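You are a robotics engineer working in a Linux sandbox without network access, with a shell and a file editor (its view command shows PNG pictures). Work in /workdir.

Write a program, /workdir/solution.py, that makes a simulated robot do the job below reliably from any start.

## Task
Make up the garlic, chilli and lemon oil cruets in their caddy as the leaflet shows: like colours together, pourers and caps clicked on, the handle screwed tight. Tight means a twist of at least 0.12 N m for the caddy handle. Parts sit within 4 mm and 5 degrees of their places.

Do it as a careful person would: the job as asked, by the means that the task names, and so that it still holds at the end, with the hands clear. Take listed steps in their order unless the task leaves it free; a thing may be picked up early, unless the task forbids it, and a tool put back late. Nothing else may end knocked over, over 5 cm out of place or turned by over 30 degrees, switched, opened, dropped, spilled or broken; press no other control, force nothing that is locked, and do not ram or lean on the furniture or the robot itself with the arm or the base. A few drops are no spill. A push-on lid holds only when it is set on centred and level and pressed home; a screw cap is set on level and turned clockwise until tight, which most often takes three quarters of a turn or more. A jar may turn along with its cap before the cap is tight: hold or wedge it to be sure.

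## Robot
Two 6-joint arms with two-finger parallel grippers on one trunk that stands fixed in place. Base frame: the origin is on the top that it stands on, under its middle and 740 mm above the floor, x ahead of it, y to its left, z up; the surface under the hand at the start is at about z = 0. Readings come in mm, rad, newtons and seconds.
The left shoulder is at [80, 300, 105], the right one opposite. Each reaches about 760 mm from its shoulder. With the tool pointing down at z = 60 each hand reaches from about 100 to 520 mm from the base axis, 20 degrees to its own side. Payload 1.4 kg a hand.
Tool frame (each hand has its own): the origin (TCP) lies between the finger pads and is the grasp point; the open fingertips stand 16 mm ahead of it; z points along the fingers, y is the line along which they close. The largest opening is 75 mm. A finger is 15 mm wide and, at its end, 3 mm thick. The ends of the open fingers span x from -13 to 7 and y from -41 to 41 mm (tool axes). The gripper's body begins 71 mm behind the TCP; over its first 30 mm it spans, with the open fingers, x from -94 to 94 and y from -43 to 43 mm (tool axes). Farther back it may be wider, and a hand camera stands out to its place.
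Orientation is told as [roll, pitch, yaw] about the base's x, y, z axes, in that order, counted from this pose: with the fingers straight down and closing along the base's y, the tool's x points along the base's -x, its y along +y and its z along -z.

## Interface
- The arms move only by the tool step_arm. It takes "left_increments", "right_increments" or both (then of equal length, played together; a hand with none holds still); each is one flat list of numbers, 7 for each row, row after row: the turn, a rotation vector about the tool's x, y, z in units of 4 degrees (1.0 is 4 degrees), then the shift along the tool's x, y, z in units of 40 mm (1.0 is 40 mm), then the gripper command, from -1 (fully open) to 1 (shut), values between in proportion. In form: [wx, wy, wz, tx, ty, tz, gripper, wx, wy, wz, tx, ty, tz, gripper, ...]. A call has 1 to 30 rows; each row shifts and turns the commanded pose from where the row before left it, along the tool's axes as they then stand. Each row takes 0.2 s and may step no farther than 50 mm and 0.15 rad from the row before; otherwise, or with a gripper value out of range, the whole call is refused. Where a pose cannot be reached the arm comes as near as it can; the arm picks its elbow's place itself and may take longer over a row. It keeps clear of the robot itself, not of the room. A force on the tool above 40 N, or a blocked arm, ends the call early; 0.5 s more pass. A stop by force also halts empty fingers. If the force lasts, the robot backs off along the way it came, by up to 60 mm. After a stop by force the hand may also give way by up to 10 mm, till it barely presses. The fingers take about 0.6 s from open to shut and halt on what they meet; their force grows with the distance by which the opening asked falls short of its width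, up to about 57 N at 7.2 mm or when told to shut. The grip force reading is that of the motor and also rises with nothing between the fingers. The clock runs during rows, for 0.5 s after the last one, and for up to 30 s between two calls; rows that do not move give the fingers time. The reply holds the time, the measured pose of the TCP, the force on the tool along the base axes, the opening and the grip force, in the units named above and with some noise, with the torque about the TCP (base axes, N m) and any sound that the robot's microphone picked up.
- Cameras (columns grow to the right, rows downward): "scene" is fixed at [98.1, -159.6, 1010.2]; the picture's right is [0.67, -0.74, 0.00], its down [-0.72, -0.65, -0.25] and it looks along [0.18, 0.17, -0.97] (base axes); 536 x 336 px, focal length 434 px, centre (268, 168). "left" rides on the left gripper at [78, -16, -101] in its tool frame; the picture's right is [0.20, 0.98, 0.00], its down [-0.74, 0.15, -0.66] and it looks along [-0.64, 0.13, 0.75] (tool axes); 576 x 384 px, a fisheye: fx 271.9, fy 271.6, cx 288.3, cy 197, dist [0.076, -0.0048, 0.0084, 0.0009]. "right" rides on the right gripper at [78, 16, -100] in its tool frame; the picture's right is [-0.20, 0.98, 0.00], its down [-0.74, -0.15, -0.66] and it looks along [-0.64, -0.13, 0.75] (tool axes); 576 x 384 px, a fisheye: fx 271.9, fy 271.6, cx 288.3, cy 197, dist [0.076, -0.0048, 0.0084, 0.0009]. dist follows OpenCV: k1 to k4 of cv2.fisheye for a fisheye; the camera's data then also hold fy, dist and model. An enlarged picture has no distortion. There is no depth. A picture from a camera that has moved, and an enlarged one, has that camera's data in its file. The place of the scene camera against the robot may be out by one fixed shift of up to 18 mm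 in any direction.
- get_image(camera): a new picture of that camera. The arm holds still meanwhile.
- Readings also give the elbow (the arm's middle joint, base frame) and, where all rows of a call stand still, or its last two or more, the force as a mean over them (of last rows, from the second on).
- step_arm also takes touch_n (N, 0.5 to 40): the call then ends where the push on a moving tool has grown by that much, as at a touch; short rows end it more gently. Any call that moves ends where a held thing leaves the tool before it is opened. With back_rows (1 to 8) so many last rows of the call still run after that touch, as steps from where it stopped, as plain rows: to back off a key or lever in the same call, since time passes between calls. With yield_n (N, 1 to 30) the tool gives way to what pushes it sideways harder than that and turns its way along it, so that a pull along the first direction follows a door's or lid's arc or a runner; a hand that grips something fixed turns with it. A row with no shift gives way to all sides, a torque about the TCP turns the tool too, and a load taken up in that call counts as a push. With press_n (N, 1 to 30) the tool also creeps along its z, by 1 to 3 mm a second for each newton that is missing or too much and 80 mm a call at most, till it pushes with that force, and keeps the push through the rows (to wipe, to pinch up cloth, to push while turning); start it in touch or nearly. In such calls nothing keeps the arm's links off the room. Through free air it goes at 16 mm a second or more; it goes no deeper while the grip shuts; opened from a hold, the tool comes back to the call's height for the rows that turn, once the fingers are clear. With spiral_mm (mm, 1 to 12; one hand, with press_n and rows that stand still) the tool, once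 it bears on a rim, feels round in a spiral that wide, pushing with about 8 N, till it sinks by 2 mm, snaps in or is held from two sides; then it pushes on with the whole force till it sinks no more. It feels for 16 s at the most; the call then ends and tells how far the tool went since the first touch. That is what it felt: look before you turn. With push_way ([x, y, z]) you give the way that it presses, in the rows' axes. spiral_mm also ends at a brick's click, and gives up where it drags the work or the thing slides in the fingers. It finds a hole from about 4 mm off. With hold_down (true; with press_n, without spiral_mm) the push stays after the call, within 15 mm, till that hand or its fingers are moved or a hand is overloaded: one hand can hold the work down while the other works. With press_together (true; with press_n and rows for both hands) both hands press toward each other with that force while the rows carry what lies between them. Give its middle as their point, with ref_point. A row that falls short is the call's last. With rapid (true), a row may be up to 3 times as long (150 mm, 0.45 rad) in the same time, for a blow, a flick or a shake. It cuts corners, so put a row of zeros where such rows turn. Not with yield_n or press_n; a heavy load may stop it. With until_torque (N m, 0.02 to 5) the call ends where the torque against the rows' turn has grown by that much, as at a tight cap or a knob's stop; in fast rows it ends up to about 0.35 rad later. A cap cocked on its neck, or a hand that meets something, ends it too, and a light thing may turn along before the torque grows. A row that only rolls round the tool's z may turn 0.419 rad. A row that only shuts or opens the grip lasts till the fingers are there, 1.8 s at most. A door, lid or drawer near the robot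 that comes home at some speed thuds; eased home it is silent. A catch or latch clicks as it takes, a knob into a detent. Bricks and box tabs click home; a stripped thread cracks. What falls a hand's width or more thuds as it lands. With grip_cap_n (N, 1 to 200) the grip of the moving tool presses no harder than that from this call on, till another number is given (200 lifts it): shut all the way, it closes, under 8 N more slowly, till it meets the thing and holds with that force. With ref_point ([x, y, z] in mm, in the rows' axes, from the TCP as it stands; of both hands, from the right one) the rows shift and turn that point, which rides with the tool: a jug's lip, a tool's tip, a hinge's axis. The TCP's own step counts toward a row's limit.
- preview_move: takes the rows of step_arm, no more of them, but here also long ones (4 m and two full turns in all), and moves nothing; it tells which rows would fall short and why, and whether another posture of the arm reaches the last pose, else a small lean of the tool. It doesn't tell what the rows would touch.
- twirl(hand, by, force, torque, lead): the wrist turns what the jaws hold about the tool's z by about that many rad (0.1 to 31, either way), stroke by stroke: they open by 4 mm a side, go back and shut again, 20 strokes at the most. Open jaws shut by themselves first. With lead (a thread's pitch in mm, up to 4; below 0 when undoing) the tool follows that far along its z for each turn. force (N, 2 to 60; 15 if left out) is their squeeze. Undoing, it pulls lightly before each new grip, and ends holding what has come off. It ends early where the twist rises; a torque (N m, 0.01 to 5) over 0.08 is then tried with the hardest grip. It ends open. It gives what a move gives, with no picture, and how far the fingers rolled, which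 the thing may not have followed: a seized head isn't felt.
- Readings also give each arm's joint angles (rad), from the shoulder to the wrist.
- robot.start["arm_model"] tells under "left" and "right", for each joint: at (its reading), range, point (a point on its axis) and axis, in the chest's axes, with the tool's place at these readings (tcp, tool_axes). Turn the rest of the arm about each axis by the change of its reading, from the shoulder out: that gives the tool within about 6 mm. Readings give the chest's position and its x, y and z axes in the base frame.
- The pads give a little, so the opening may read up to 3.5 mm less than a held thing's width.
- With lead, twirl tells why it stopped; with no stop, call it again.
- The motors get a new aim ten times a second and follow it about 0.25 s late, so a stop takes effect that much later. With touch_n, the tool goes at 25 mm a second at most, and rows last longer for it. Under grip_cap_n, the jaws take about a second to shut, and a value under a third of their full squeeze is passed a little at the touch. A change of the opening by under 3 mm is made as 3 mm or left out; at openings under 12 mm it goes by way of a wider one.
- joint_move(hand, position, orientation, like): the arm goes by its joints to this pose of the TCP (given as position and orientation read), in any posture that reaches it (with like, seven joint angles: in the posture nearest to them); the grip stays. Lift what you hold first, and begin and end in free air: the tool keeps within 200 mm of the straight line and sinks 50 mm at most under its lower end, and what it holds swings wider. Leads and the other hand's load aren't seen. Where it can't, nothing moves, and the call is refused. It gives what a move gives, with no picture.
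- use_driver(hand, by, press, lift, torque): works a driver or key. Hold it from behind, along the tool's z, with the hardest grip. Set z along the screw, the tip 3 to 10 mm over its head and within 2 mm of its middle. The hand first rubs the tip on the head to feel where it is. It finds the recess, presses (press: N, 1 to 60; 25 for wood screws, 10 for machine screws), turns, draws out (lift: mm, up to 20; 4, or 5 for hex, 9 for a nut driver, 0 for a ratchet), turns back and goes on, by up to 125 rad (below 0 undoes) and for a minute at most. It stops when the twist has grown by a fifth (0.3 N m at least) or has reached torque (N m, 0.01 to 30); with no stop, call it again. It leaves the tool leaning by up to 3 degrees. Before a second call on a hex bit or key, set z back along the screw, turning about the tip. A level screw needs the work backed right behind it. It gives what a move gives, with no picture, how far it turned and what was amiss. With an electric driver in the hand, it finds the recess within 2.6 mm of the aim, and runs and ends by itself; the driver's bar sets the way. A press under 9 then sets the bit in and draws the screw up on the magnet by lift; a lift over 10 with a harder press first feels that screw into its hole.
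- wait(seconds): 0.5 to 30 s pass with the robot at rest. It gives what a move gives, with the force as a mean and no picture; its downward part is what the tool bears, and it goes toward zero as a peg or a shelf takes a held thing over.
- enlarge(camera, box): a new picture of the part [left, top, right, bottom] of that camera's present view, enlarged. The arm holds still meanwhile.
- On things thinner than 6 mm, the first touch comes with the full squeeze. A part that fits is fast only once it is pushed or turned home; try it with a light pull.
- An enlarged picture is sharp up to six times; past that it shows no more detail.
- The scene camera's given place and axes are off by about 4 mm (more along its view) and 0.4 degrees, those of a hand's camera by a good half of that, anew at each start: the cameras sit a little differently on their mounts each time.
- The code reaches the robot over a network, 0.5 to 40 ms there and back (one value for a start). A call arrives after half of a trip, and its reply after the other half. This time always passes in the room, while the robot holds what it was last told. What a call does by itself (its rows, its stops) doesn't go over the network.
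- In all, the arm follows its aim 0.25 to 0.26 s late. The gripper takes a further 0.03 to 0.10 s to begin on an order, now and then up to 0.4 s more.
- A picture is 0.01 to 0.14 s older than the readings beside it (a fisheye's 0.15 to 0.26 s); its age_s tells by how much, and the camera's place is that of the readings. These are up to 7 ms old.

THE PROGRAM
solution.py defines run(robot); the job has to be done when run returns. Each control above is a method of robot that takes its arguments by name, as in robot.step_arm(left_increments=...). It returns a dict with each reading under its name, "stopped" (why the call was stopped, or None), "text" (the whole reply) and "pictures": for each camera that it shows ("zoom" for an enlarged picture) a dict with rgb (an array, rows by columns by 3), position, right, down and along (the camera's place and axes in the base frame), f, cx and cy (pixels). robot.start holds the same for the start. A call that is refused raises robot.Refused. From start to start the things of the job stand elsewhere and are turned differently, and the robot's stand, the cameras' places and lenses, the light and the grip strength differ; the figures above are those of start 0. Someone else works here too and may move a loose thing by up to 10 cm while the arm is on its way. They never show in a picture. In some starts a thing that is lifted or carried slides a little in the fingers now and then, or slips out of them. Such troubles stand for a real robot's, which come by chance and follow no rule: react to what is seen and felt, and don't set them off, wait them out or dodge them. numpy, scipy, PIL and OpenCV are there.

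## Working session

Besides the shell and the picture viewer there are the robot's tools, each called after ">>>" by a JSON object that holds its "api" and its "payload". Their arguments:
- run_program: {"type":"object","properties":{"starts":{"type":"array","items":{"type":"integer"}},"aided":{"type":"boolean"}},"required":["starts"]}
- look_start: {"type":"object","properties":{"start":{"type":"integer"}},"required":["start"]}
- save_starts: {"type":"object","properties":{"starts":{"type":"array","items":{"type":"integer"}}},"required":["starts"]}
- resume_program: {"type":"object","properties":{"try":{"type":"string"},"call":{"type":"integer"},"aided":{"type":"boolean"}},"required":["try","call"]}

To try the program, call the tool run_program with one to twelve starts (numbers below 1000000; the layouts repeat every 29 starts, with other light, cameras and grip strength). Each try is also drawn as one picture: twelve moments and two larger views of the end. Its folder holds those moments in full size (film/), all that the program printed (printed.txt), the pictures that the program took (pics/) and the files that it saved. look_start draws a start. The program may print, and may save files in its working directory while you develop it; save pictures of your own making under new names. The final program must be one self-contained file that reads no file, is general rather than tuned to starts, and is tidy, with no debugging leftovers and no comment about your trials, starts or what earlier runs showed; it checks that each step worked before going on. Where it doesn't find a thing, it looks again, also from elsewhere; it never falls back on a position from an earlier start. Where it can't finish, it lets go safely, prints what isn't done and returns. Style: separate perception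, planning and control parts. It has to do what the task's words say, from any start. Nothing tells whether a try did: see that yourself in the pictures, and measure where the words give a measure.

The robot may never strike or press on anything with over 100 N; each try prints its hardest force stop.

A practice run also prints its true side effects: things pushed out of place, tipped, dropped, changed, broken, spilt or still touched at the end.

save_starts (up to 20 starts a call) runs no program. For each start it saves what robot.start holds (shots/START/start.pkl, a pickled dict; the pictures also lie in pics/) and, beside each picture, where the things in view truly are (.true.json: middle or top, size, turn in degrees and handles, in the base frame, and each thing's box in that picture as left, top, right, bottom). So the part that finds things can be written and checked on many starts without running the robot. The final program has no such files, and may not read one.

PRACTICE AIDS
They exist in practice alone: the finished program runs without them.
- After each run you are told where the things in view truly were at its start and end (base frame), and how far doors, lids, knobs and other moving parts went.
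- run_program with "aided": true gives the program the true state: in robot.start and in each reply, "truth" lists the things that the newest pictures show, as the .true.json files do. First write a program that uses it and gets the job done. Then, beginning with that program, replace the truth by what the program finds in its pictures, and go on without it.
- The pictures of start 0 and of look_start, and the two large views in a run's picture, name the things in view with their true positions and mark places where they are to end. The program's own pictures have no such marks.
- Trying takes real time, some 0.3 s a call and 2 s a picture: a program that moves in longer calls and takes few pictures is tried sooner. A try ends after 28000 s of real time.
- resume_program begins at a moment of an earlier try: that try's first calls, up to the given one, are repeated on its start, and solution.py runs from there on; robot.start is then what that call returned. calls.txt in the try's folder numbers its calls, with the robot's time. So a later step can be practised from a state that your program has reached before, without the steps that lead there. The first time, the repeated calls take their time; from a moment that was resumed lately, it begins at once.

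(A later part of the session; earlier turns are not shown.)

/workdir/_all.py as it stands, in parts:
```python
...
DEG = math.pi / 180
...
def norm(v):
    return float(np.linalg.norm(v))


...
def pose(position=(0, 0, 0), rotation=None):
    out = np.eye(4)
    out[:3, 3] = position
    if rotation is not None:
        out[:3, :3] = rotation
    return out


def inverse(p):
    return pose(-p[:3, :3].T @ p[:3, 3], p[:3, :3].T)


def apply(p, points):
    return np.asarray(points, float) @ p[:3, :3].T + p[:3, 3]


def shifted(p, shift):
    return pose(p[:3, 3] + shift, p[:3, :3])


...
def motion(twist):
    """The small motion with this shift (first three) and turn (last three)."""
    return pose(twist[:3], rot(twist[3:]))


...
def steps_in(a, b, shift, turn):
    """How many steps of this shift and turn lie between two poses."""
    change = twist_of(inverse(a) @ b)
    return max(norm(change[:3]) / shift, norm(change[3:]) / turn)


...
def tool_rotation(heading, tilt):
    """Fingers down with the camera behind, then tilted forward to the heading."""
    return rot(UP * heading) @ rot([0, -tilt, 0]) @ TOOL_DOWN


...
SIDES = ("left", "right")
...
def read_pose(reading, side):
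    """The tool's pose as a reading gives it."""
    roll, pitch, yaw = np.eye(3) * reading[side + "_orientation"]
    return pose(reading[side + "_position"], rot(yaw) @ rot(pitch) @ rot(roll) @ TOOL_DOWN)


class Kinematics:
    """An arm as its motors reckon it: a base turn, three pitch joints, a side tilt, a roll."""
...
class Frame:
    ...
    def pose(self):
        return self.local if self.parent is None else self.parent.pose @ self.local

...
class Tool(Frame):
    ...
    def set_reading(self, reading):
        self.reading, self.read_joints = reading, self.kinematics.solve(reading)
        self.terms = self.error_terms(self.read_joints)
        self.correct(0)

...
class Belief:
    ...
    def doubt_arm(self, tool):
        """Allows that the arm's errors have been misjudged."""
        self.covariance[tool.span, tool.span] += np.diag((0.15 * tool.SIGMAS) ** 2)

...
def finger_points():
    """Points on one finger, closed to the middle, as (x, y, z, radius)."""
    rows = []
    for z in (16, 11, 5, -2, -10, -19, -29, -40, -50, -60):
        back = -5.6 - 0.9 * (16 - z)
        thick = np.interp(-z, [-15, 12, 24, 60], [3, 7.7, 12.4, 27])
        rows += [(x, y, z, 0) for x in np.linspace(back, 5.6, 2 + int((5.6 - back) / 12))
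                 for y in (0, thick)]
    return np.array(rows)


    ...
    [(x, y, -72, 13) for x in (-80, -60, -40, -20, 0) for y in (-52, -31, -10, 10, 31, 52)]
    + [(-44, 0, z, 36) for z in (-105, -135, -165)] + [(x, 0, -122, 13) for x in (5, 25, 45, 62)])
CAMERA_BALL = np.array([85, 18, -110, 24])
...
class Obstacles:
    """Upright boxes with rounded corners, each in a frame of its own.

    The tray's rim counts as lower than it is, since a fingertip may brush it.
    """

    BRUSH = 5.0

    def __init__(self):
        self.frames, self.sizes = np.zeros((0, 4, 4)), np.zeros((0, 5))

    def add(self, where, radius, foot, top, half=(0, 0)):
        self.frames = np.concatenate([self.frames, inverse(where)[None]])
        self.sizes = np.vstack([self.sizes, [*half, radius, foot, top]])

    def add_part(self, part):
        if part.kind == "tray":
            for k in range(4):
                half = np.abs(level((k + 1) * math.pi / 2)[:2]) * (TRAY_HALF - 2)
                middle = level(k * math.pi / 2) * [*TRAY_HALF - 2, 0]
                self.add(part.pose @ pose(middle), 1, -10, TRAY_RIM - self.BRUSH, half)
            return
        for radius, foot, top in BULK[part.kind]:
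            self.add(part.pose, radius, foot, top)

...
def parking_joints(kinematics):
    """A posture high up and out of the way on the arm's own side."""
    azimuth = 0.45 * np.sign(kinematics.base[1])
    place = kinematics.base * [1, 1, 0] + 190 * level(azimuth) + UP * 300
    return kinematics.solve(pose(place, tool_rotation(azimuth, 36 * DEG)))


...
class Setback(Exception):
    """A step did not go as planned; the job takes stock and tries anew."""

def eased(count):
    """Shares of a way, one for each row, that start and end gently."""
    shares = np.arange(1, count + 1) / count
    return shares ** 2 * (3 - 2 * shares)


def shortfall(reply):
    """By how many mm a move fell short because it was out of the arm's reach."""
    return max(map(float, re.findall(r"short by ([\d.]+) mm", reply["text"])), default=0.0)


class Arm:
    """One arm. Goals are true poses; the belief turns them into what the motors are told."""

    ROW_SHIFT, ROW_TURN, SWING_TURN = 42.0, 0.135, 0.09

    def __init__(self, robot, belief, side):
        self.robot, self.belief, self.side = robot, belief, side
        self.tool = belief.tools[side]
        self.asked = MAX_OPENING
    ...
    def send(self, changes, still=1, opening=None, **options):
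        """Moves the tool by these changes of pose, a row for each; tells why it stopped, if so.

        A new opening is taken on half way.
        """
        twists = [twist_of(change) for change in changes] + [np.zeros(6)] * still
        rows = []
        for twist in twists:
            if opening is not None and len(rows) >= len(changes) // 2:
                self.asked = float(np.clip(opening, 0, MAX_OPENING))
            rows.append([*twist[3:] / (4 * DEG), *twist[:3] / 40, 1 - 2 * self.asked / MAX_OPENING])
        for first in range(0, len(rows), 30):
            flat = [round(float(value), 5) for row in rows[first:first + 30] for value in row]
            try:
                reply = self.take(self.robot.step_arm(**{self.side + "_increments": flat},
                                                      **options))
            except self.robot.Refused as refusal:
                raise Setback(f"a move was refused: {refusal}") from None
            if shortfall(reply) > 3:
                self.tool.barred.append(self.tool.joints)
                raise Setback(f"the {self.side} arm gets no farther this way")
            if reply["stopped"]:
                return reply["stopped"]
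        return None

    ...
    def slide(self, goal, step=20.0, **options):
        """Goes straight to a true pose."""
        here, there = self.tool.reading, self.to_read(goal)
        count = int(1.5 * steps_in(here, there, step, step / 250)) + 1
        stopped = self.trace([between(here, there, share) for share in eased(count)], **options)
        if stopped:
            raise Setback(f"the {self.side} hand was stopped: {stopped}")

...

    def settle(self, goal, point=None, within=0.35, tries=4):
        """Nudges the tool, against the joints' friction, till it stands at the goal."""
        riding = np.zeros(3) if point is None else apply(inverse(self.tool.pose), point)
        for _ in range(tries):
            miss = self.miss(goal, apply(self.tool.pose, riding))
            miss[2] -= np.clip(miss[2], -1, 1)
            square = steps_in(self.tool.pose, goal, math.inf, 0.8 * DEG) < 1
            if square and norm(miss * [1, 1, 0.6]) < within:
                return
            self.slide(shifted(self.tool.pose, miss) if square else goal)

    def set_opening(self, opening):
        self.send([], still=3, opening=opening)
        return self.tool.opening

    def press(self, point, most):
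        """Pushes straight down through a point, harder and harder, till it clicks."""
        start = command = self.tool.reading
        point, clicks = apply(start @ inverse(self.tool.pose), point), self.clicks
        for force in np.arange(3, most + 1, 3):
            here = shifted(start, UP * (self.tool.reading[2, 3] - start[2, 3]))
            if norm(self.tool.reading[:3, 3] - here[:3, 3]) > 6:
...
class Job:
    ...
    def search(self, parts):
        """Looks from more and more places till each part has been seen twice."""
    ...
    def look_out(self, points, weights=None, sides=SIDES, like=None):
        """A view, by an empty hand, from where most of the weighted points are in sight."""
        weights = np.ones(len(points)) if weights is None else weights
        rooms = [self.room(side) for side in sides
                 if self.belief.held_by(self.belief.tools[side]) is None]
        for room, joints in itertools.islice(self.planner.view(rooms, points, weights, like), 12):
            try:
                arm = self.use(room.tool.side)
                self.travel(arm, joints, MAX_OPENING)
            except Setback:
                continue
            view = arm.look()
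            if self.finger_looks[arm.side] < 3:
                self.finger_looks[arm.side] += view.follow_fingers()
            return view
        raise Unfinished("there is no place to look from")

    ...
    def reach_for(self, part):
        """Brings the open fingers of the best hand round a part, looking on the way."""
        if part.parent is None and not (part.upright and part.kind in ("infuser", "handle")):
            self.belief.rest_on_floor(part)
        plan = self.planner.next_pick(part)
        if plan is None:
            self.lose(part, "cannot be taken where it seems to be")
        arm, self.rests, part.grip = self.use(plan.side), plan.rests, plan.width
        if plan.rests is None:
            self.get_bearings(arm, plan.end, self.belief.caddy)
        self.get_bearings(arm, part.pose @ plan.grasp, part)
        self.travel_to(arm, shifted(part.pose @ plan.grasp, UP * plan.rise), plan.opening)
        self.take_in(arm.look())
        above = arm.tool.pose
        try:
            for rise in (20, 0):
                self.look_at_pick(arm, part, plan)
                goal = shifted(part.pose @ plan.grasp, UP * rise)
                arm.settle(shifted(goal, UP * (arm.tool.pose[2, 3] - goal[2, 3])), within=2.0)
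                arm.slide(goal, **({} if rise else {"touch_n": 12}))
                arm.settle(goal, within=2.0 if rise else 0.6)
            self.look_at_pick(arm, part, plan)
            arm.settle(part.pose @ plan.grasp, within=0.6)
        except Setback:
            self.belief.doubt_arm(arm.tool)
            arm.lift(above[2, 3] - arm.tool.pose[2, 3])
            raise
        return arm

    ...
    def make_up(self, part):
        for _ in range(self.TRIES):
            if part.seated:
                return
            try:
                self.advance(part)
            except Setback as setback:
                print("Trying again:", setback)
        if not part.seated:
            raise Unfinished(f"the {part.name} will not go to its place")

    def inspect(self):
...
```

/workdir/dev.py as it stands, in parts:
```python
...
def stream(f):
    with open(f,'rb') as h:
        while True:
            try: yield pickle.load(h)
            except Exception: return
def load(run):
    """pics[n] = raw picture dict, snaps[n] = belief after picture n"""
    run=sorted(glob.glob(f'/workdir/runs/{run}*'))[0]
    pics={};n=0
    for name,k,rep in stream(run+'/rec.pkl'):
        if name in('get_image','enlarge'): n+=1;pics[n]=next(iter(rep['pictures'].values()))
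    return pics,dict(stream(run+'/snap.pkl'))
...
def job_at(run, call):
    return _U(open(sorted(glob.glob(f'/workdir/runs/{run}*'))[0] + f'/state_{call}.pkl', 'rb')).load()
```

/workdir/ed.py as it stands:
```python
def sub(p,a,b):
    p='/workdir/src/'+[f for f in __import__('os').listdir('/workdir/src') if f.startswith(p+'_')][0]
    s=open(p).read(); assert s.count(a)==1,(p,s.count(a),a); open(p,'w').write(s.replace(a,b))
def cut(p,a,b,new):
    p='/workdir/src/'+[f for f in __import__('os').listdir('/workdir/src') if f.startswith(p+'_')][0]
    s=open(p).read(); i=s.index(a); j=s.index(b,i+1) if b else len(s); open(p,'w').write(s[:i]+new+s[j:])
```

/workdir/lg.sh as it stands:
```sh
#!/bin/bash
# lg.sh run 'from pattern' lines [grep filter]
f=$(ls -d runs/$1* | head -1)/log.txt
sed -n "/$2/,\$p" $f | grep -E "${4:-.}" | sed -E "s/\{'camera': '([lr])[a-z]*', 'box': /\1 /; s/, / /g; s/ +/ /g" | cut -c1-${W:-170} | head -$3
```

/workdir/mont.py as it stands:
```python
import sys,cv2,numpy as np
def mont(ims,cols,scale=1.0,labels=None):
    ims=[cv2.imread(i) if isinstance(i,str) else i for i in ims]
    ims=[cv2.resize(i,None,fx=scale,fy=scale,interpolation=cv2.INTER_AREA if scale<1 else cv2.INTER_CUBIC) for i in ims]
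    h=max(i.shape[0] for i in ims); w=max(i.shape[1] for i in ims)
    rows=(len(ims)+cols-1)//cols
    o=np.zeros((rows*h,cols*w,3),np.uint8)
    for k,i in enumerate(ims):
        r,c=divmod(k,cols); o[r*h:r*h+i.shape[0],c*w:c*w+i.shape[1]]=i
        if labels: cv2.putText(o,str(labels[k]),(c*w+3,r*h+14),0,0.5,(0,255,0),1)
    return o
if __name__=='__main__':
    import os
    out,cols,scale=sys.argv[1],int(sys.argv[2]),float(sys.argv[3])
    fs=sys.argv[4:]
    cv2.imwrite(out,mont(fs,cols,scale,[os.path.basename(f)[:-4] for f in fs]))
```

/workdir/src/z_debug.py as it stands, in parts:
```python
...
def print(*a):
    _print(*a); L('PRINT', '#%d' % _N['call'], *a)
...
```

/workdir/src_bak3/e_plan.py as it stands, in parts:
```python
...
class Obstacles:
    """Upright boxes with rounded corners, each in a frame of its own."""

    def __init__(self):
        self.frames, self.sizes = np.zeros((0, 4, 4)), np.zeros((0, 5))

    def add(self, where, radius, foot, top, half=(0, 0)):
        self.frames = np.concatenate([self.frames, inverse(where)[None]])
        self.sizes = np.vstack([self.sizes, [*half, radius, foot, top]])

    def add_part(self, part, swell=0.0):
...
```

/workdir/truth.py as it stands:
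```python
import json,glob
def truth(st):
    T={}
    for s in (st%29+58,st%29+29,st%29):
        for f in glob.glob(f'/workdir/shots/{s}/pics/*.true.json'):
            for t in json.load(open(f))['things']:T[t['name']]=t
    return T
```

```bash
cd /workdir && cat > t27.py <<'E'
# contact lines in the tool frame: t27.py run
exec(open('dev.py').read())
import re
for run in sys.argv[1:]:
  scs=sorted(int(re.search(r'_(\d+)\.pkl',f)[1]) for f in glob.glob(f'runs/{run}/state_*.pkl'));last=None
  for i,(n,k,r) in enumerate(stream(f'runs/{run}/rec.pkl')):
    if n!='step_arm' or 'right_increments' not in k: continue
    side='right';F=np.array(r[side+'_ft_force']);M=np.array(r[side+'_torque'])*1000
    if not 17<F[2]<26 or r[side+'_position'][2]>60: continue
    sc=min([c for c in scs if c>=i] or [scs[-1]])
    B=job_at(run,sc).belief;t=B.tools[side];t.set_reading(read_pose(r,side))
    p0=t.pose[:3,3]+np.cross(F,M)/(F@F);p=p0+F*(10-p0[2])/F[2]
    print(run[-3:],i,'w',r[side+'_width'],'tool z %.1f'%t.pose[2,3],'contact',p.round(),'tray-local',apply(inverse(B.tray.pose),p).round(),'in tool',apply(inverse(t.pose),p).round(),'up in tool',t.pose[2,:3])
E
python3 t27.py 028_start130 028_start118; python3 mont.py m.png 2 1.2 runs/028_start130/ov/119.jpg runs/028_start118/film/$(ls runs/028_start118/film | sed -n 8p)
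```

```text
130 444 w 32.9 tool z 33.0 contact [150. -99.  10.] tray-local [-112.   59.   10.] in tool [-100.   35.  -54.] up in tool [ 0.64  0.01 -0.76]
130 445 w 32.9 tool z 32.2 contact [ 152. -102.   10.] tray-local [-110.   56.   10.] in tool [-98.  34. -53.] up in tool [ 0.65  0.01 -0.76]
130 462 w 31.7 tool z 32.7 contact [150. -99.  10.] tray-local [-113.   59.   10.] in tool [-100.   35.  -55.] up in tool [ 0.65  0.01 -0.76]
130 463 w 31.7 tool z 32.3 contact [ 151. -102.   10.] tray-local [-111.   56.   10.] in tool [-98.  35. -53.] up in tool [ 0.65  0.02 -0.76]
130 480 w 31.9 tool z 32.7 contact [ 151. -105.   10.] tray-local [-111.   53.   10.] in tool [-95.  38. -50.] up in tool [ 0.65  0.01 -0.76]
130 481 w 31.7 tool z 31.7 contact [ 147. -103.   10.] tray-local [-116.   55.   10.] in tool [-98.  39. -54.] up in tool [ 0.65  0.02 -0.76]
130 498 w 31.9 tool z 34.1 contact [ 152. -105.   10.] tray-local [-111.   53.   10.] in tool [-97.  37. -51.] up in tool [ 0.65  0.01 -0.76]
130 520 w 31.2 tool z 28.3 contact [ 144. -102.   10.] tray-local [-118.   57.    9.] in tool [-98.  42. -61.] up in tool [ 0.65 -0.01 -0.76]
130 521 w 31.2 tool z 28.1 contact [ 151. -107.   10.] tray-local [-112.   51.    9.] in tool [-92.  38. -56.] up in tool [ 0.65 -0.01 -0.76]
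130 522 w 31.2 tool z 27.4 contact [ 151. -100.   10.] tray-local [-112.   58.    9.] in tool [-96.  35. -59.] up in tool [ 0.65 -0.   -0.76]
130 523 w 14.2 tool z 26.2 contact [165. -99.  10.] tray-local [-98.  59.  10.] in tool [-90.  19. -56.] up in tool [ 0.65  0.   -0.76]
118 455 w 32.0 tool z 29.7 contact [ 160. -239.   10.] tray-local [-112.  -85.    9.] in tool [ -8. -17.  18.] up in tool [ 0.5  -0.01 -0.86]
118 456 w 32.3 tool z 29.2 contact [ 160. -236.   10.] tray-local [-112.  -82.    9.] in tool [ -6. -14.  19.] up in tool [ 0.5  -0.01 -0.86]
118 458 w 32.3 tool z 29.1 contact [ 160. -238.   10.] tray-local [-112.  -84.    9.] in tool [ -8. -15.  18.] up in tool [ 0.5  -0.01 -0.86]
118 459 w 32.3 tool z 29.0 contact [ 161. -238.   10.] tray-local [-111.  -84.    9.] in tool [ -9. -14.  17.] up in tool [ 0.51 -0.01 -0.86]
118 473 w 32.6 tool z 30.5 contact [ 165. -238.   10.] tray-local [-107.  -84.   10.] in tool [-10. -12.  18.] up in tool [ 0.51 -0.01 -0.86]
118 474 w 32.6 tool z 29.7 contact [ 158. -236.   10.] tray-local [-114.  -82.    9.] in tool [ -7. -16.  19.] up in tool [ 0.51 -0.01 -0.86]
118 542 w 31.7 tool z 31.0 contact [ 157. -236.   10.] tray-local [-115.  -83.   10.] in tool [-10. -20.  19.] up in tool [ 0.5  -0.   -0.86]
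118 543 w 31.7 tool z 30.8 contact [ 162. -234.   10.] tray-local [-110.  -81.   10.] in tool [-11. -14.  18.] up in tool [ 0.51 -0.   -0.86]
118 545 w 31.7 tool z 30.5 contact [ 162. -231.   10.] tray-local [-110.  -78.   10.] in tool [ -8. -13.  19.] up in tool [ 0.51 -0.01 -0.86]
118 580 w 31.7 tool z 31.2 contact [ 160. -232.   10.] tray-local [-112.  -79.   10.] in tool [ -7. -17.  20.] up in tool [ 0.5   0.   -0.86]
118 581 w 31.7 tool z 30.7 contact [ 159. -233.   10.] tray-local [-113.  -80.   10.] in tool [ -8. -17.  19.] up in tool [ 0.51 -0.   -0.86]
118 582 w 31.7 tool z 30.5 contact [ 159. -232.   10.] tray-local [-113.  -79.   10.] in tool [ -8. -16.  19.] up in tool [ 0.51  0.   -0.86]
118 678 w 32.6 tool z 31.2 contact [ 159. -229.   10.] tray-local [-113.  -76.    9.] in tool [ -9. -15.  19.] up in tool [ 0.51 -0.   -0.86]
118 679 w 32.6 tool z 30.7 contact [ 156. -228.   10.] tray-local [-115.  -75.    9.] in tool [ -8. -16.  19.] up in tool [ 0.51 -0.01 -0.86]
```

```bash
cd /workdir && python3 - <<'E'
from ed import *
sub('e','back = -5.6 - 0.9 * (16 - z)','back = -8 - 0.9 * (16 - z)')
sub('e','np.linspace(back, 5.6, 2 + int((5.6 - back) / 12))','np.linspace(back, 6.5, 2 + int((6.5 - back) / 12))')
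sub('e','''    + [(-44, 0, z, 36)''','''    + [(x, y, -60, 8) for x in (-90, -78) for y in (-38, -25, -12, 0, 12, 25, 38)]
    + [(-44, 0, z, 36)''')
sub('e','''    """Upright boxes with rounded corners, each in a frame of its own.

    The tray's rim counts as lower than it is, since a fingertip may brush it.
    """

    BRUSH = 5.0
''','''    """Upright boxes with rounded corners, each in a frame of its own."""
''')
sub('e','TRAY_RIM - self.BRUSH, half)','TRAY_RIM, half)')
sub('e','tool_rotation(azimuth, 36 * DEG)','tool_rotation(azimuth, 50 * DEG)')
cut('f','def shortfall','class Arm:','''def shortfall(reply):
    """By how many mm the robot cut a move short, to keep clear of itself."""
    misses = re.findall(r"would meet [^;]*; short by ([\\d.]+) mm", reply["text"])
    return max(map(float, misses), default=0.0)


''')
cut('f','    def settle','    def set_opening','''    def settle(self, goal, point=None, within=0.35, tries=4):
        """Nudges the tool, against the joints' friction, till it stands at the goal.

        It gives up on something in its way before it presses hard.
        """
        riding = np.zeros(3) if point is None else apply(inverse(self.tool.pose), point)
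        unheeded = np.zeros(3)
        for _ in range(tries):
            miss = self.miss(goal, apply(self.tool.pose, riding))
            miss[2] -= np.clip(miss[2], -1, 1)
            square = steps_in(self.tool.pose, goal, math.inf, 0.8 * DEG) < 1
            if square and norm(miss * [1, 1, 0.6]) < within:
                return
            aim = shifted(self.tool.pose, miss) if square else goal
            self.slide(aim)
            unheeded += aim[:3, 3] - self.tool.pose[:3, 3]
            if norm(unheeded) > 9:
                self.slide(shifted(self.tool.pose, -unheeded))
                raise Blocked(f"the {self.side} hand meets something")

''')
sub('f','''def eased(count):''','''class Blocked(Setback):
    """The arm gets no farther the way that it was going."""


def eased(count):''')
sub('f','''raise Setback(f"the {self.side} arm gets no farther this way")''','''raise Blocked(f"the {self.side} arm would meet the robot")''')
sub('f','''raise Setback(f"the {self.side} hand was stopped: {stopped}")''','''raise Blocked(f"the {self.side} hand was stopped: {stopped}")''')
sub('g','''        except Setback:
            self.belief.doubt_arm(arm.tool)
''','''        except Setback as setback:
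            if isinstance(setback, Blocked):
                arm.tool.barred.append(arm.tool.joints)
            self.belief.doubt_arm(arm.tool)
''')
sub('g','''        if plan is None:
            self.lose''','''        if plan is None:
            for tool in self.belief.tools.values():
                tool.barred.clear()
            self.lose''')
E
cat > t28.py <<'E'
exec(open('dev.py').read())
# how large does the unheeded sum get in recorded settles? (approximation: consecutive short moves)
S=pickle.load(open('shots/3/start.pkl','rb'));K=Kinematics(S,'left');print(np.degrees(parking_joints(K)))
for run in sorted(glob.glob('runs/02[48]*')):
    errs=[];prev={}
    for i,(n,k,r) in enumerate(stream(run+'/rec.pkl')):
        if n=='step_arm':
            side='left' if 'left_increments' in k else 'right';rows=np.array(k[side+'_increments']).reshape(-1,7)
            if len(rows)==2 and side in prev and not rows[1,:6].any():
                cmd=prev[side]@motion(np.r_[rows[0,3:6]*40,rows[0,:3]*4*DEG]);errs.append((i,cmd[:3,3]-read_pose(r,side)[:3,3]))
        if i==0 or 'left_position' in r: prev={s:read_pose(r,s) for s in SIDES}
    runs=[];acc=None;last=-9
    for i,e in errs:
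        acc=e if i!=last+1 else acc+e;last=i;runs.append((round(norm(acc),1),i))
    print(run,len(errs),sorted(runs)[::-1][:7])
E
python3 t28.py; (python3 t2.py "range(0,29,2)" 0 x > /tmp/a.txt & python3 t2.py "range(1,29,2)" 0 x > /tmp/b.txt; wait); sort -n /tmp/a.txt /tmp/b.txt | cut -c1-200
```

```text
[-25.78 -38.78  97.92  70.86  90.    -0.  ]
runs/024_start2 221 [(6.6, 564), (6.1, 489), (5.9, 465), (5.8, 133), (5.5, 464), (5.2, 469), (4.7, 470)]
runs/024_start22 78 [(4.7, 86), (4.6, 235), (4.3, 85), (4.2, 234), (4.2, 87), (3.9, 233), (3.7, 114)]
runs/024_start28 181 [(6.1, 510), (5.0, 82), (3.2, 505), (3.1, 103), (3.0, 351), (3.0, 102), (2.9, 227)]
runs/024_start30 205 [(6.6, 563), (4.5, 152), (4.3, 346), (4.3, 311), (4.3, 154), (4.0, 169), (3.8, 558)]
runs/024_start5 196 [(7.4, 140), (6.7, 559), (5.9, 141), (4.9, 291), (4.2, 73), (4.1, 152), (3.8, 532)]
runs/024_start9 153 [(5.1, 202), (4.1, 120), (4.0, 203), (3.5, 343), (3.4, 406), (3.3, 106), (3.2, 407)]
runs/028_start118 186 [(22.7, 461), (20.7, 548), (19.7, 478), (18.9, 582), (17.9, 683), (17.8, 474), (16.2, 679)]
runs/028_start130 230 [(30.3, 500), (27.0, 464), (26.7, 450), (26.4, 482), (25.8, 446), (25.5, 468), (23.7, 499)]
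runs/028_start139 50 [(3.2, 172), (2.7, 73), (2.6, 71), (2.5, 156), (2.5, 72), (2.4, 41), (2.0, 70)]
runs/028_start141 187 [(19.2, 470), (15.4, 465), (14.3, 469), (12.1, 464), (10.0, 468), (8.4, 463), (6.4, 588)]
0 5s yca:r55/2>[290. -85.] l6 yca:l20/0
1 5s yca:r55/2>[290. -85.] l6 yca:l20/0
2 52s yca:r-90/3>[ 240. -174.] l90 yca:r50/3>[340.  45.] l6 yca:l20/0
3 50s yca:l135/3>[ 290. -124.] l90 yca:r55/3>[290. -85.] l6 yca:l20/0
4 46s yca:l135/5>[ 290. -124.] l90 yca:r55/3>[290. -85.] l6 yca:l20/0
5 49s yca:l135/9>[ 296. -175.] l90 yca:r-40/3>[ 290. -185.] l6 yca:l25/0
6 6s yca:r55/2>[290. -85.] l6 yca:l25/0
7 41s yca:r90/8>[ 290. -246.] l90 yca:r55/2>[ 320. -145.] l6 yca:l20/0
8 7s yca:l-45/4>[270. -95.] l11 yca:l20/0
9 53s yca:r-75/5>[ 301. -135.] l90 yca:l55/3>[290. -85.] l6 yca:l20/0
10 8s yca:r-45/4>[260. -95.] l6 yca:l20/0
11 5s yca:r55/3>[290. -85.] l6 yca:l20/0
12 6s yca:l60/3>[290. -73.] l11 yca:l25/0
13 6s yca:r65/6>[290. -85.] l16 yca:l20/0
14 55s yca:l120/3>[ 240. -174.] l90 yca:r55/2>[270. -95.] l6 yca:l20/0
15 5s yca:r55/3>[290. -89.] l6 yca:l20/0
16 6s yca:r55/2>[210. -45.] l6 yca:l25/0
17 8s yca:r55/3>[290. -90.] l6 yca:l20/0
18 0s 
19 5s yca:r65/6>[290. -81.] l16 yca:l20/0
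20 8s yca:r55/2>[290. -87.] l6 yca:l30/1
21 5s yca:r55/8>[290. -85.] l6 yca:l20/0
22 49s yca:r-45/9>[ 290. -389.] l6 yca:r25/0
23 55s yca:l135/3>[ 240. -174.] l90 yca:r50/3>[340.  45.] l6 yca:l20/0
24 10s yca:r-40/3>[ 290. -135.] l6 yca:l20/0
25 50s yca:r55/11>[270. -95.] l6 yca:l20/0
26 8s yca:r-50/4>[ 240. -185.] l11 yca:l20/0
27 5s yca:r60/4>[280. -98.] l11 yca:l20/0
28 6s yca:r55/3>[340.  15.] l6 yca:r20/0
```

```bash
cd /workdir && sed -i 's/if norm(unheeded) > 9:/if norm(unheeded) > 10:/' src/f_control.py; for r in 028_start130 028_start141; do grep -E "white cap" runs/$r/log.txt | grep -E "FIND|PLAN|PRINT|missing" | cut -c1-170 | head -8; echo; done; grep -E "red cruet" runs/028_start139/log.txt | cut -c1-170 | head -16; grep -n "yellow cap" runs/028_start139/log.txt | cut -c1-170 | head -4
```

```text
    FIND white cap True m0.44 t1.5 s0 v0.91 b0.0; m0.48 t1.6 s0 v1.00 b0.0; m0.85 t1.7 s1 v1.00 b0.0; (array([190.8, -95.6,   9.3]), 'lean 89')
     white cap missing m0.35 t1.5 s0 v1.00 b1.0; m0.45 t1.7 s2 v1.00 b4.4; d [0. 0. 0.] at [187.2 -89.   11.1] lean 89.2 
     white cap missing m0.49 t1.2 s8 v1.00 b0.8; m0.55 t1.6 s2 v1.00 b4.8; d [0. 0. 0.] at [187.8 -88.8  11.2] lean 89.2 
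     white cap missing m0.43 t1.6 s2 v1.00 b0.7; m0.49 t1.7 s1 v1.00 b4.7; d [0. 0. 0.] at [188.1 -88.5  11.3] lean 89.2 
     white cap missing m0.39 t1.3 s0 v0.73 b0.5; m0.53 t1.5 s1 v0.68 b5.0; d [0. 0. 0.] at [187.9 -88.   11.3] lean 89.1 
     white cap missing m0.22 t1.2 s1 v1.00 b1.6; m0.35 t1.4 s2 v1.00 b5.1; d [0. 0. 0.] at [188.4 -87.5  11.4] lean 89.1 
     white cap missing m0.42 t1.6 s0 v1.00 b0.5; m0.51 t1.7 s1 v1.00 b4.6; d [0. 0. 0.] at [188.9 -85.8  12.7] lean 89.5 
     white cap missing m0.25 t1.5 s0 v1.00 b0.4; m0.46 t1.6 s0 v1.00 b4.9; d [0. 0. 0.] at [188.7 -85.6  12.7] lean 89.5 

    FIND white cap True m0.55 t1.2 s0 v1.00 b0.0; m0.47 t1.1 s0 v1.00 b0.0; m0.84 t1.4 s2 v1.00 b0.0; (array([204.5, -81.6,   9.3]), 'lean 89')
     white cap missing m0.31 t1.4 s4 v1.00 b2.1; m0.45 t1.4 s4 v1.00 b5.4; d [0. 0. 0.] at [201.  -88.8  11.1] lean 90.8 
     white cap missing m0.50 t1.5 s0 v1.00 b0.5; m0.64 t1.5 s0 v1.00 b5.0; d [0. 0. 0.] at [194.4 -94.1  11.7] lean 91.0 
     white cap missing m0.51 t1.2 s5 v1.00 b1.5; m0.57 t1.3 s3 v1.00 b4.5; d [0. 0. 0.] at [196.8 -87.4  13.6] lean 88.9 
     white cap missing m0.32 t1.5 s0 v0.44 b1.8; m0.58 t1.5 s1 v0.44 b5.0; d [0. 0. 0.] at [193.3 -89.8  13. ] lean 90.4 
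PLAN white cap ('left', 'cost 3.4 tilt -40 open 32', 'gap', 3.0, 'w', 16, (4, 'lean 0'))
     white cap missing m0.49 t0.7 s1 v1.00 b0.3; m0.58 t0.7 s2 v1.00 b5.0; d [0. 0. 0.] at [193.5 -90.8  12.2] lean 90.1 
PRINT #378 Trying again: the white cap lies otherwise than it seemed

    FIND red cruet False m0.39 t1.0 s0 v1.00 b0.0; m0.36 t1.0 s0 v1.00 b0.0; m0.38 t1.0 s0 v1.00 b0.0; 
    FIND red cruet False m0.47 t0.8 s0 v0.64 b0.0; m0.40 t0.7 s0 v0.72 b0.0; m0.38 t0.8 s0 v0.72 b0.0; 
    FIND red cruet True m0.27 t0.1 s0 v1.00 b0.0; m0.38 t0.4 s0 v1.00 b0.0; m0.67 t0.5 s0 v1.00 b0.0; (array([326.2, 272. ,  61.5]), 'lean 0')
     red cruet seen m0.63 t0.6 s11 v0.93 b5.1; m0.65 t0.6 s6 v0.93 b6.9; d [  5.   -15.38   1.71] at [326.6 262.1  61.5] lean 0.0 
     red cruet missing m0.37 t0.4 s0 v0.96 b3.9; m0.62 t0.5 s15 v0.93 b5.8; d [0. 0. 0.] at [322.4 258.8  61.5] lean 0.1 
     red cruet seen m0.56 t0.4 s0 v0.32 b1.8; m0.67 t0.5 s4 v0.33 b4.9; d [3.55 7.92 1.87] at [330.6 262.4  61.5] lean 0.1 
     red cruet seen m0.66 t0.6 s18 v0.88 b3.5; m0.65 t0.6 s8 v0.88 b5.6; d [ 3.12 15.59  3.81] at [332.5 269.5  61.5] lean 0.1 
     red cruet seen m0.69 t0.6 s8 v1.00 b2.0; m0.70 t0.6 s1 v0.99 b5.2; d [-3.04  3.54  0.54] at [333.7 269.9  61.5] lean 0.1 
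     red cruet seen m0.75 t0.6 s1 v0.82 b3.1; d [ 1.79 -0.7   2.27] at [333.4 269.   61.6] lean 0.1 
     red cruet seen m0.19 t0.4 s1 v1.00 b1.4; m0.70 t0.6 s3 v1.00 b4.3; d [2.58 8.42 0.3 ] at [337.1 276.2  61.5] lean 0.2 
== make_up ['red cruet'] cpu 32
== pick ['red cruet'] cpu 32
PLAN red cruet ('left', 'cost 0.0 tilt 20 open 68', 'gap', 3.0, 'w', 52, None)
    REACH left red cruet 2.0
     red cruet missing m0.16 t0.2 s1 v0.99 b2.9; m0.56 t0.6 s6 v0.98 b5.4; d [0. 0. 0.] at [336.5 274.8  61.5] lean 0.2 
     red cruet missing m0.19 t0.2 s3 v1.00 b1.1; m0.53 t0.6 s5 v1.00 b4.8; d [0. 0. 0.] at [337.9 274.   61.5] lean 0.2 
13:    FIND yellow cap True m0.66 t0.9 s1 v1.00 b0.0; m0.55 t1.0 s0 v1.00 b0.0; m0.84 t0.8 s0 v1.00 b0.0; (array([ 199.3, -227.4,   10.1]), 'lean 89')
24:     yellow cap seen m0.68 t0.8 s1 v1.00 b1.2; m0.82 t0.9 s1 v1.00 b5.1; d [ 1.47 -4.31 -0.05] at [ 199.4 -227.8   10.2] lean 88.4 
132:     yellow cap seen m0.82 t0.7 s1 v1.00 b0.9; d [ 0.87 -1.38 -1.51] at [ 201.1 -231.2    8.8] lean 88.8 
192:     yellow cap seen m0.79 t0.9 s2 v1.00 b0.7; d [-0.37  0.86 -0.39] at [ 198.4 -235.8    8.6] lean 88.7 
```

```bash
cd /workdir && W=150 ./lg.sh 028_start139 '^#1 ' 140 '(PIC|PRINT|cruet|caddy|handle|==)' | grep -v "False" | sed -E 's/ lean [0-9.]+//; s/ t[0-9.]+ / /g' | head -75
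```

```text
#5 PIC 1 {'camera': 'left'}
#7 PIC 2 {'camera': 'left'}
#9 PIC 3 {'camera': 'left'}
 FIND red cruet True m0.27 s0 v1.00 b0.0; m0.38 s0 v1.00 b0.0; m0.67 s0 v1.00 b0.0; (array([326.2 272. 61.5]) 'lean 0')
 FIND yellow cruet True m0.27 s0 v1.00 b0.0; m0.23 s0 v1.00 b0.0; m0.68 s0 v1.00 b0.0; (array([244.8 374. 61.5]) 'lean 0')
 FIND handle True m0.36 s0 v0.88 b0.0; m0.69 s0 v0.77 b0.0; m0.80 s1 v0.79 b0.0; (array([344.2 368.7 114. ]) 'lean 0')
#11 PIC 4 {'camera': 'left'}
 red cruet seen m0.63 s11 v0.93 b5.1; m0.65 s6 v0.93 b6.9; d [ 5. -15.38 1.71] at [326.6 262.1 61.5] 
 yellow cruet hidden m0.54 s12 v1.00 b3.2; m0.56 s5 v1.00 b5.4; d [0. 0. 0.] at [242.2 371.9 61.5] 
 handle seen m0.40 s17 v0.89 b2.7; m0.84 s21 v0.86 b6.3; d [ 20.51 -12.21 1.56] at [356. 358.5 113.9] 
#13 PIC 5 {'camera': 'left'}
 red cruet missing m0.37 s0 v0.96 b3.9; m0.62 s15 v0.93 b5.8; d [0. 0. 0.] at [322.4 258.8 61.5] 
 yellow cruet seen m0.30 s1 v1.00 b3.6; m0.67 s23 v0.99 b6.2; d [ 16.9 -15.81 5.52] at [254.5 356.7 61.5] 
 handle hidden m0.63 s4 v0.18 b4.2; m0.63 s2 v0.19 b6.8; d [0. 0. 0.] at [356.5 356.4 113.9] 
#15 PIC 6 {'camera': 'left'}
 yellow cruet hidden m0.54 s1 v0.26 b2.5; m0.50 s0 v0.27 b5.6; d [0. 0. 0.] at [254.5 356.7 61.5] 
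 handle seen m0.72 s14 v0.54 b3.3; m0.76 s6 v0.55 b5.1; d [1.93 5.04 3.13] at [359.8 355.1 113.7] 
 FIND caddy True m0.63 s0 v0.64 b0.0; m0.46 s0 v0.63 b0.0; m0.64 s0 v0.64 b0.0; (array([188.6 91.1 15. ]) 'lean 0')
#18 PIC 7 {'camera': 'right'}
 caddy seen m0.86 s2 v1.00 b46.8; d [-18.24 0.59 7.17] at [188.3 90.8 15. ] 
 red cruet seen m0.56 s0 v0.32 b1.8; m0.67 s4 v0.33 b4.9; d [3.55 7.92 1.87] at [330.6 262.4 61.5] 
 FIND white cruet True m0.53 s0 v0.75 b0.0; m0.32 s0 v0.91 b0.0; m0.78 s0 v0.53 b0.0; (array([220.7 272.8 61.5]) 'lean 0')
#21 PIC 8 {'camera': 'left'}
 red cruet seen m0.66 s18 v0.88 b3.5; m0.65 s8 v0.88 b5.6; d [ 3.12 15.59 3.81] at [332.5 269.5 61.5] 
 yellow cruet seen m0.30 s1 v0.90 b2.7; m0.67 s11 v0.90 b5.7; d [-5.21 18.49 1.2 ] at [255.3 374.2 61.6] 
 white cruet seen m0.63 s11 v1.00 b1.4; m0.68 s2 v1.00 b5.1; d [-1.01 4.98 0.94] at [222.6 279.1 61.3] 
== make_up ['white cruet'] cpu 27
== pick ['white cruet'] cpu 27
PLAN white cruet ('left' 'cost 0.3 tilt 25 open 68' 'gap' 3.0 'w' 52 None)
 REACH left caddy 2.7
 REACH left white cruet 3.3
#23 PIC 9 {'camera': 'left'}
 red cruet seen m0.69 s8 v1.00 b2.0; m0.70 s1 v0.99 b5.2; d [-3.04 3.54 0.54] at [333.7 269.9 61.5] 
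 yellow cruet seen m0.65 s6 v1.00 b0.9; m0.65 s1 v1.00 b5.1; d [0.38 2.2 1.23] at [252.9 377.3 61.5] 
 white cruet seen m0.69 s1 v0.99 b0.7; m0.68 s0 v0.99 b4.9; d [ 0.02 -0.67 0.43] at [220.7 281.5 61.5] 
 handle seen m0.40 s8 v0.43 b1.6; m0.81 s10 v0.46 b4.6; d [-6.16 10.82 0.02] at [356.2 363.9 113.2] 
 REACH left white cruet 2.8
#25 PIC 10 {'camera': 'left'}
 red cruet seen m0.75 s1 v0.82 b3.1; d [ 1.79 -0.7 2.27] at [333.4 269. 61.6] 
 yellow cruet seen m0.76 s0 v0.88 b0.7; d [-0.27 -0.13 0.27] at [253.3 376.4 61.5] 
 white cruet seen m0.68 s0 v0.98 b0.4; m0.68 s0 v0.98 b5.1; d [-0.07 -0.29 0.38] at [221.1 280.7 61.5] 
 handle seen m0.85 s0 v0.66 b0.8; d [-0.13 -0.1 -0.03] at [355.8 363.4 113.1] 
#26 PIC 11 l [184 0 384 200]}
 white cruet seen m0.68 s1 v1.00 b0.2; m0.69 s1 v1.00 b4.9; d [-0.23 -0.19 0.41] at [220.9 280.6 61.6] 
#30 PIC 12 l [151 5 411 265]}
 white cruet seen m0.76 s3 v1.00 b2.2; d [ 2.03 -1.52 1.59] at [221.4 280.3 61.5] 
#32 PIC 13 l [134 27 414 307]}
 white cruet seen m0.78 s4 v0.96 b1.2; d [ 0.86 -1.09 0.23] at [221.9 279.9 61.5] 
== close_on ['' 'white cruet'] cpu 30
== carry ['white cruet'] cpu 30
#39 PIC 14 {'camera': 'left'}
 caddy seen m0.35 s8 v0.81 b3.2; m0.79 s7 v0.79 b5.1; d [1.42 9.72 2.73] at [189.4 104.3 15.3] 
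 red cruet seen m0.19 s1 v1.00 b1.4; m0.70 s3 v1.00 b4.3; d [2.58 8.42 0.3 ] at [337.1 276.2 61.5] 
 yellow cruet hidden m0.28 s6 v0.32 b1.7; m0.84 s5 v0.29 b4.6; d [0. 0. 0.] at [254.7 375.2 61.4] 
 white cruet seen m0.73 s1 v0.84 b0.6; d [ 0.12 -0.18 0.09] at [185.7 147.2 101.2] 
 handle seen m0.64 s9 v0.96 b1.5; m0.92 s4 v0.95 b7.3; d [1.79 6.8 0.82] at [359.8 368.3 113.3] 
== insert ['' 'white cruet'] cpu 31
#43 PIC 15 l [141 8 413 280]}
 caddy seen m0.68 s1 v0.70 b1.9; m0.70 s0 v0.71 b5.3; d [-0.03 -0.99 0.01] at [188.2 105.2 15.3] 
 white cruet seen m0.83 s0 v0.84 b0.2; d [0.01 0.02 0.05] at [185.4 158.6 95.5] 
 REL white cruet off [-0.25 1.6 23.53] sig [0.4 0.32 0.39] true 
#45 PIC 16 l [142 9 412 279]}
 caddy seen m0.67 s0 v0.70 b0.7; m0.69 s0 v0.70 b4.9; d [ 0.12 -0.28 0.1 ] at [188.3 105.2 15.3] 
 white cruet seen m0.84 s0 v0.84 b0.2; d [0.01 0. 0.02] at [185.2 157.6 93.9] 
 REL white cruet off [-0.58 0.67 21.92] sig [0.35 0.27 0.33] true 
== release ['' 'white cruet'] cpu 31
#54 PIC 17 l [149 0 418 269]}
 caddy seen m0.67 s1 v0.62 b2.8; m0.71 s0 v0.63 b5.5; d [ 1.4 -1.35 0.99] at [188.4 105.1 15.3] 
 white cruet seen m0.81 s1 v0.95 b1.4; d [0.24 0.64 0.22] at [186.4 157.5 72.1] 
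 REL white cruet off [-0.13 0.6 0.16] sig [0.42 0.34 0.41] true 
== make_up ['red cruet'] cpu 32
== pick ['red cruet'] cpu 32
PLAN red cruet ('left' 'cost 0.0 tilt 20 open 68' 'gap' 3.0 'w' 52 None)
 REACH left caddy 1.3
 REACH left red cruet 2.0
```

```bash
cd /workdir && python3 mont.py m.png 3 0.62 runs/028_start139/ov/00{3,4,5,6,7,8}.jpg
```

```text
(no output)
```

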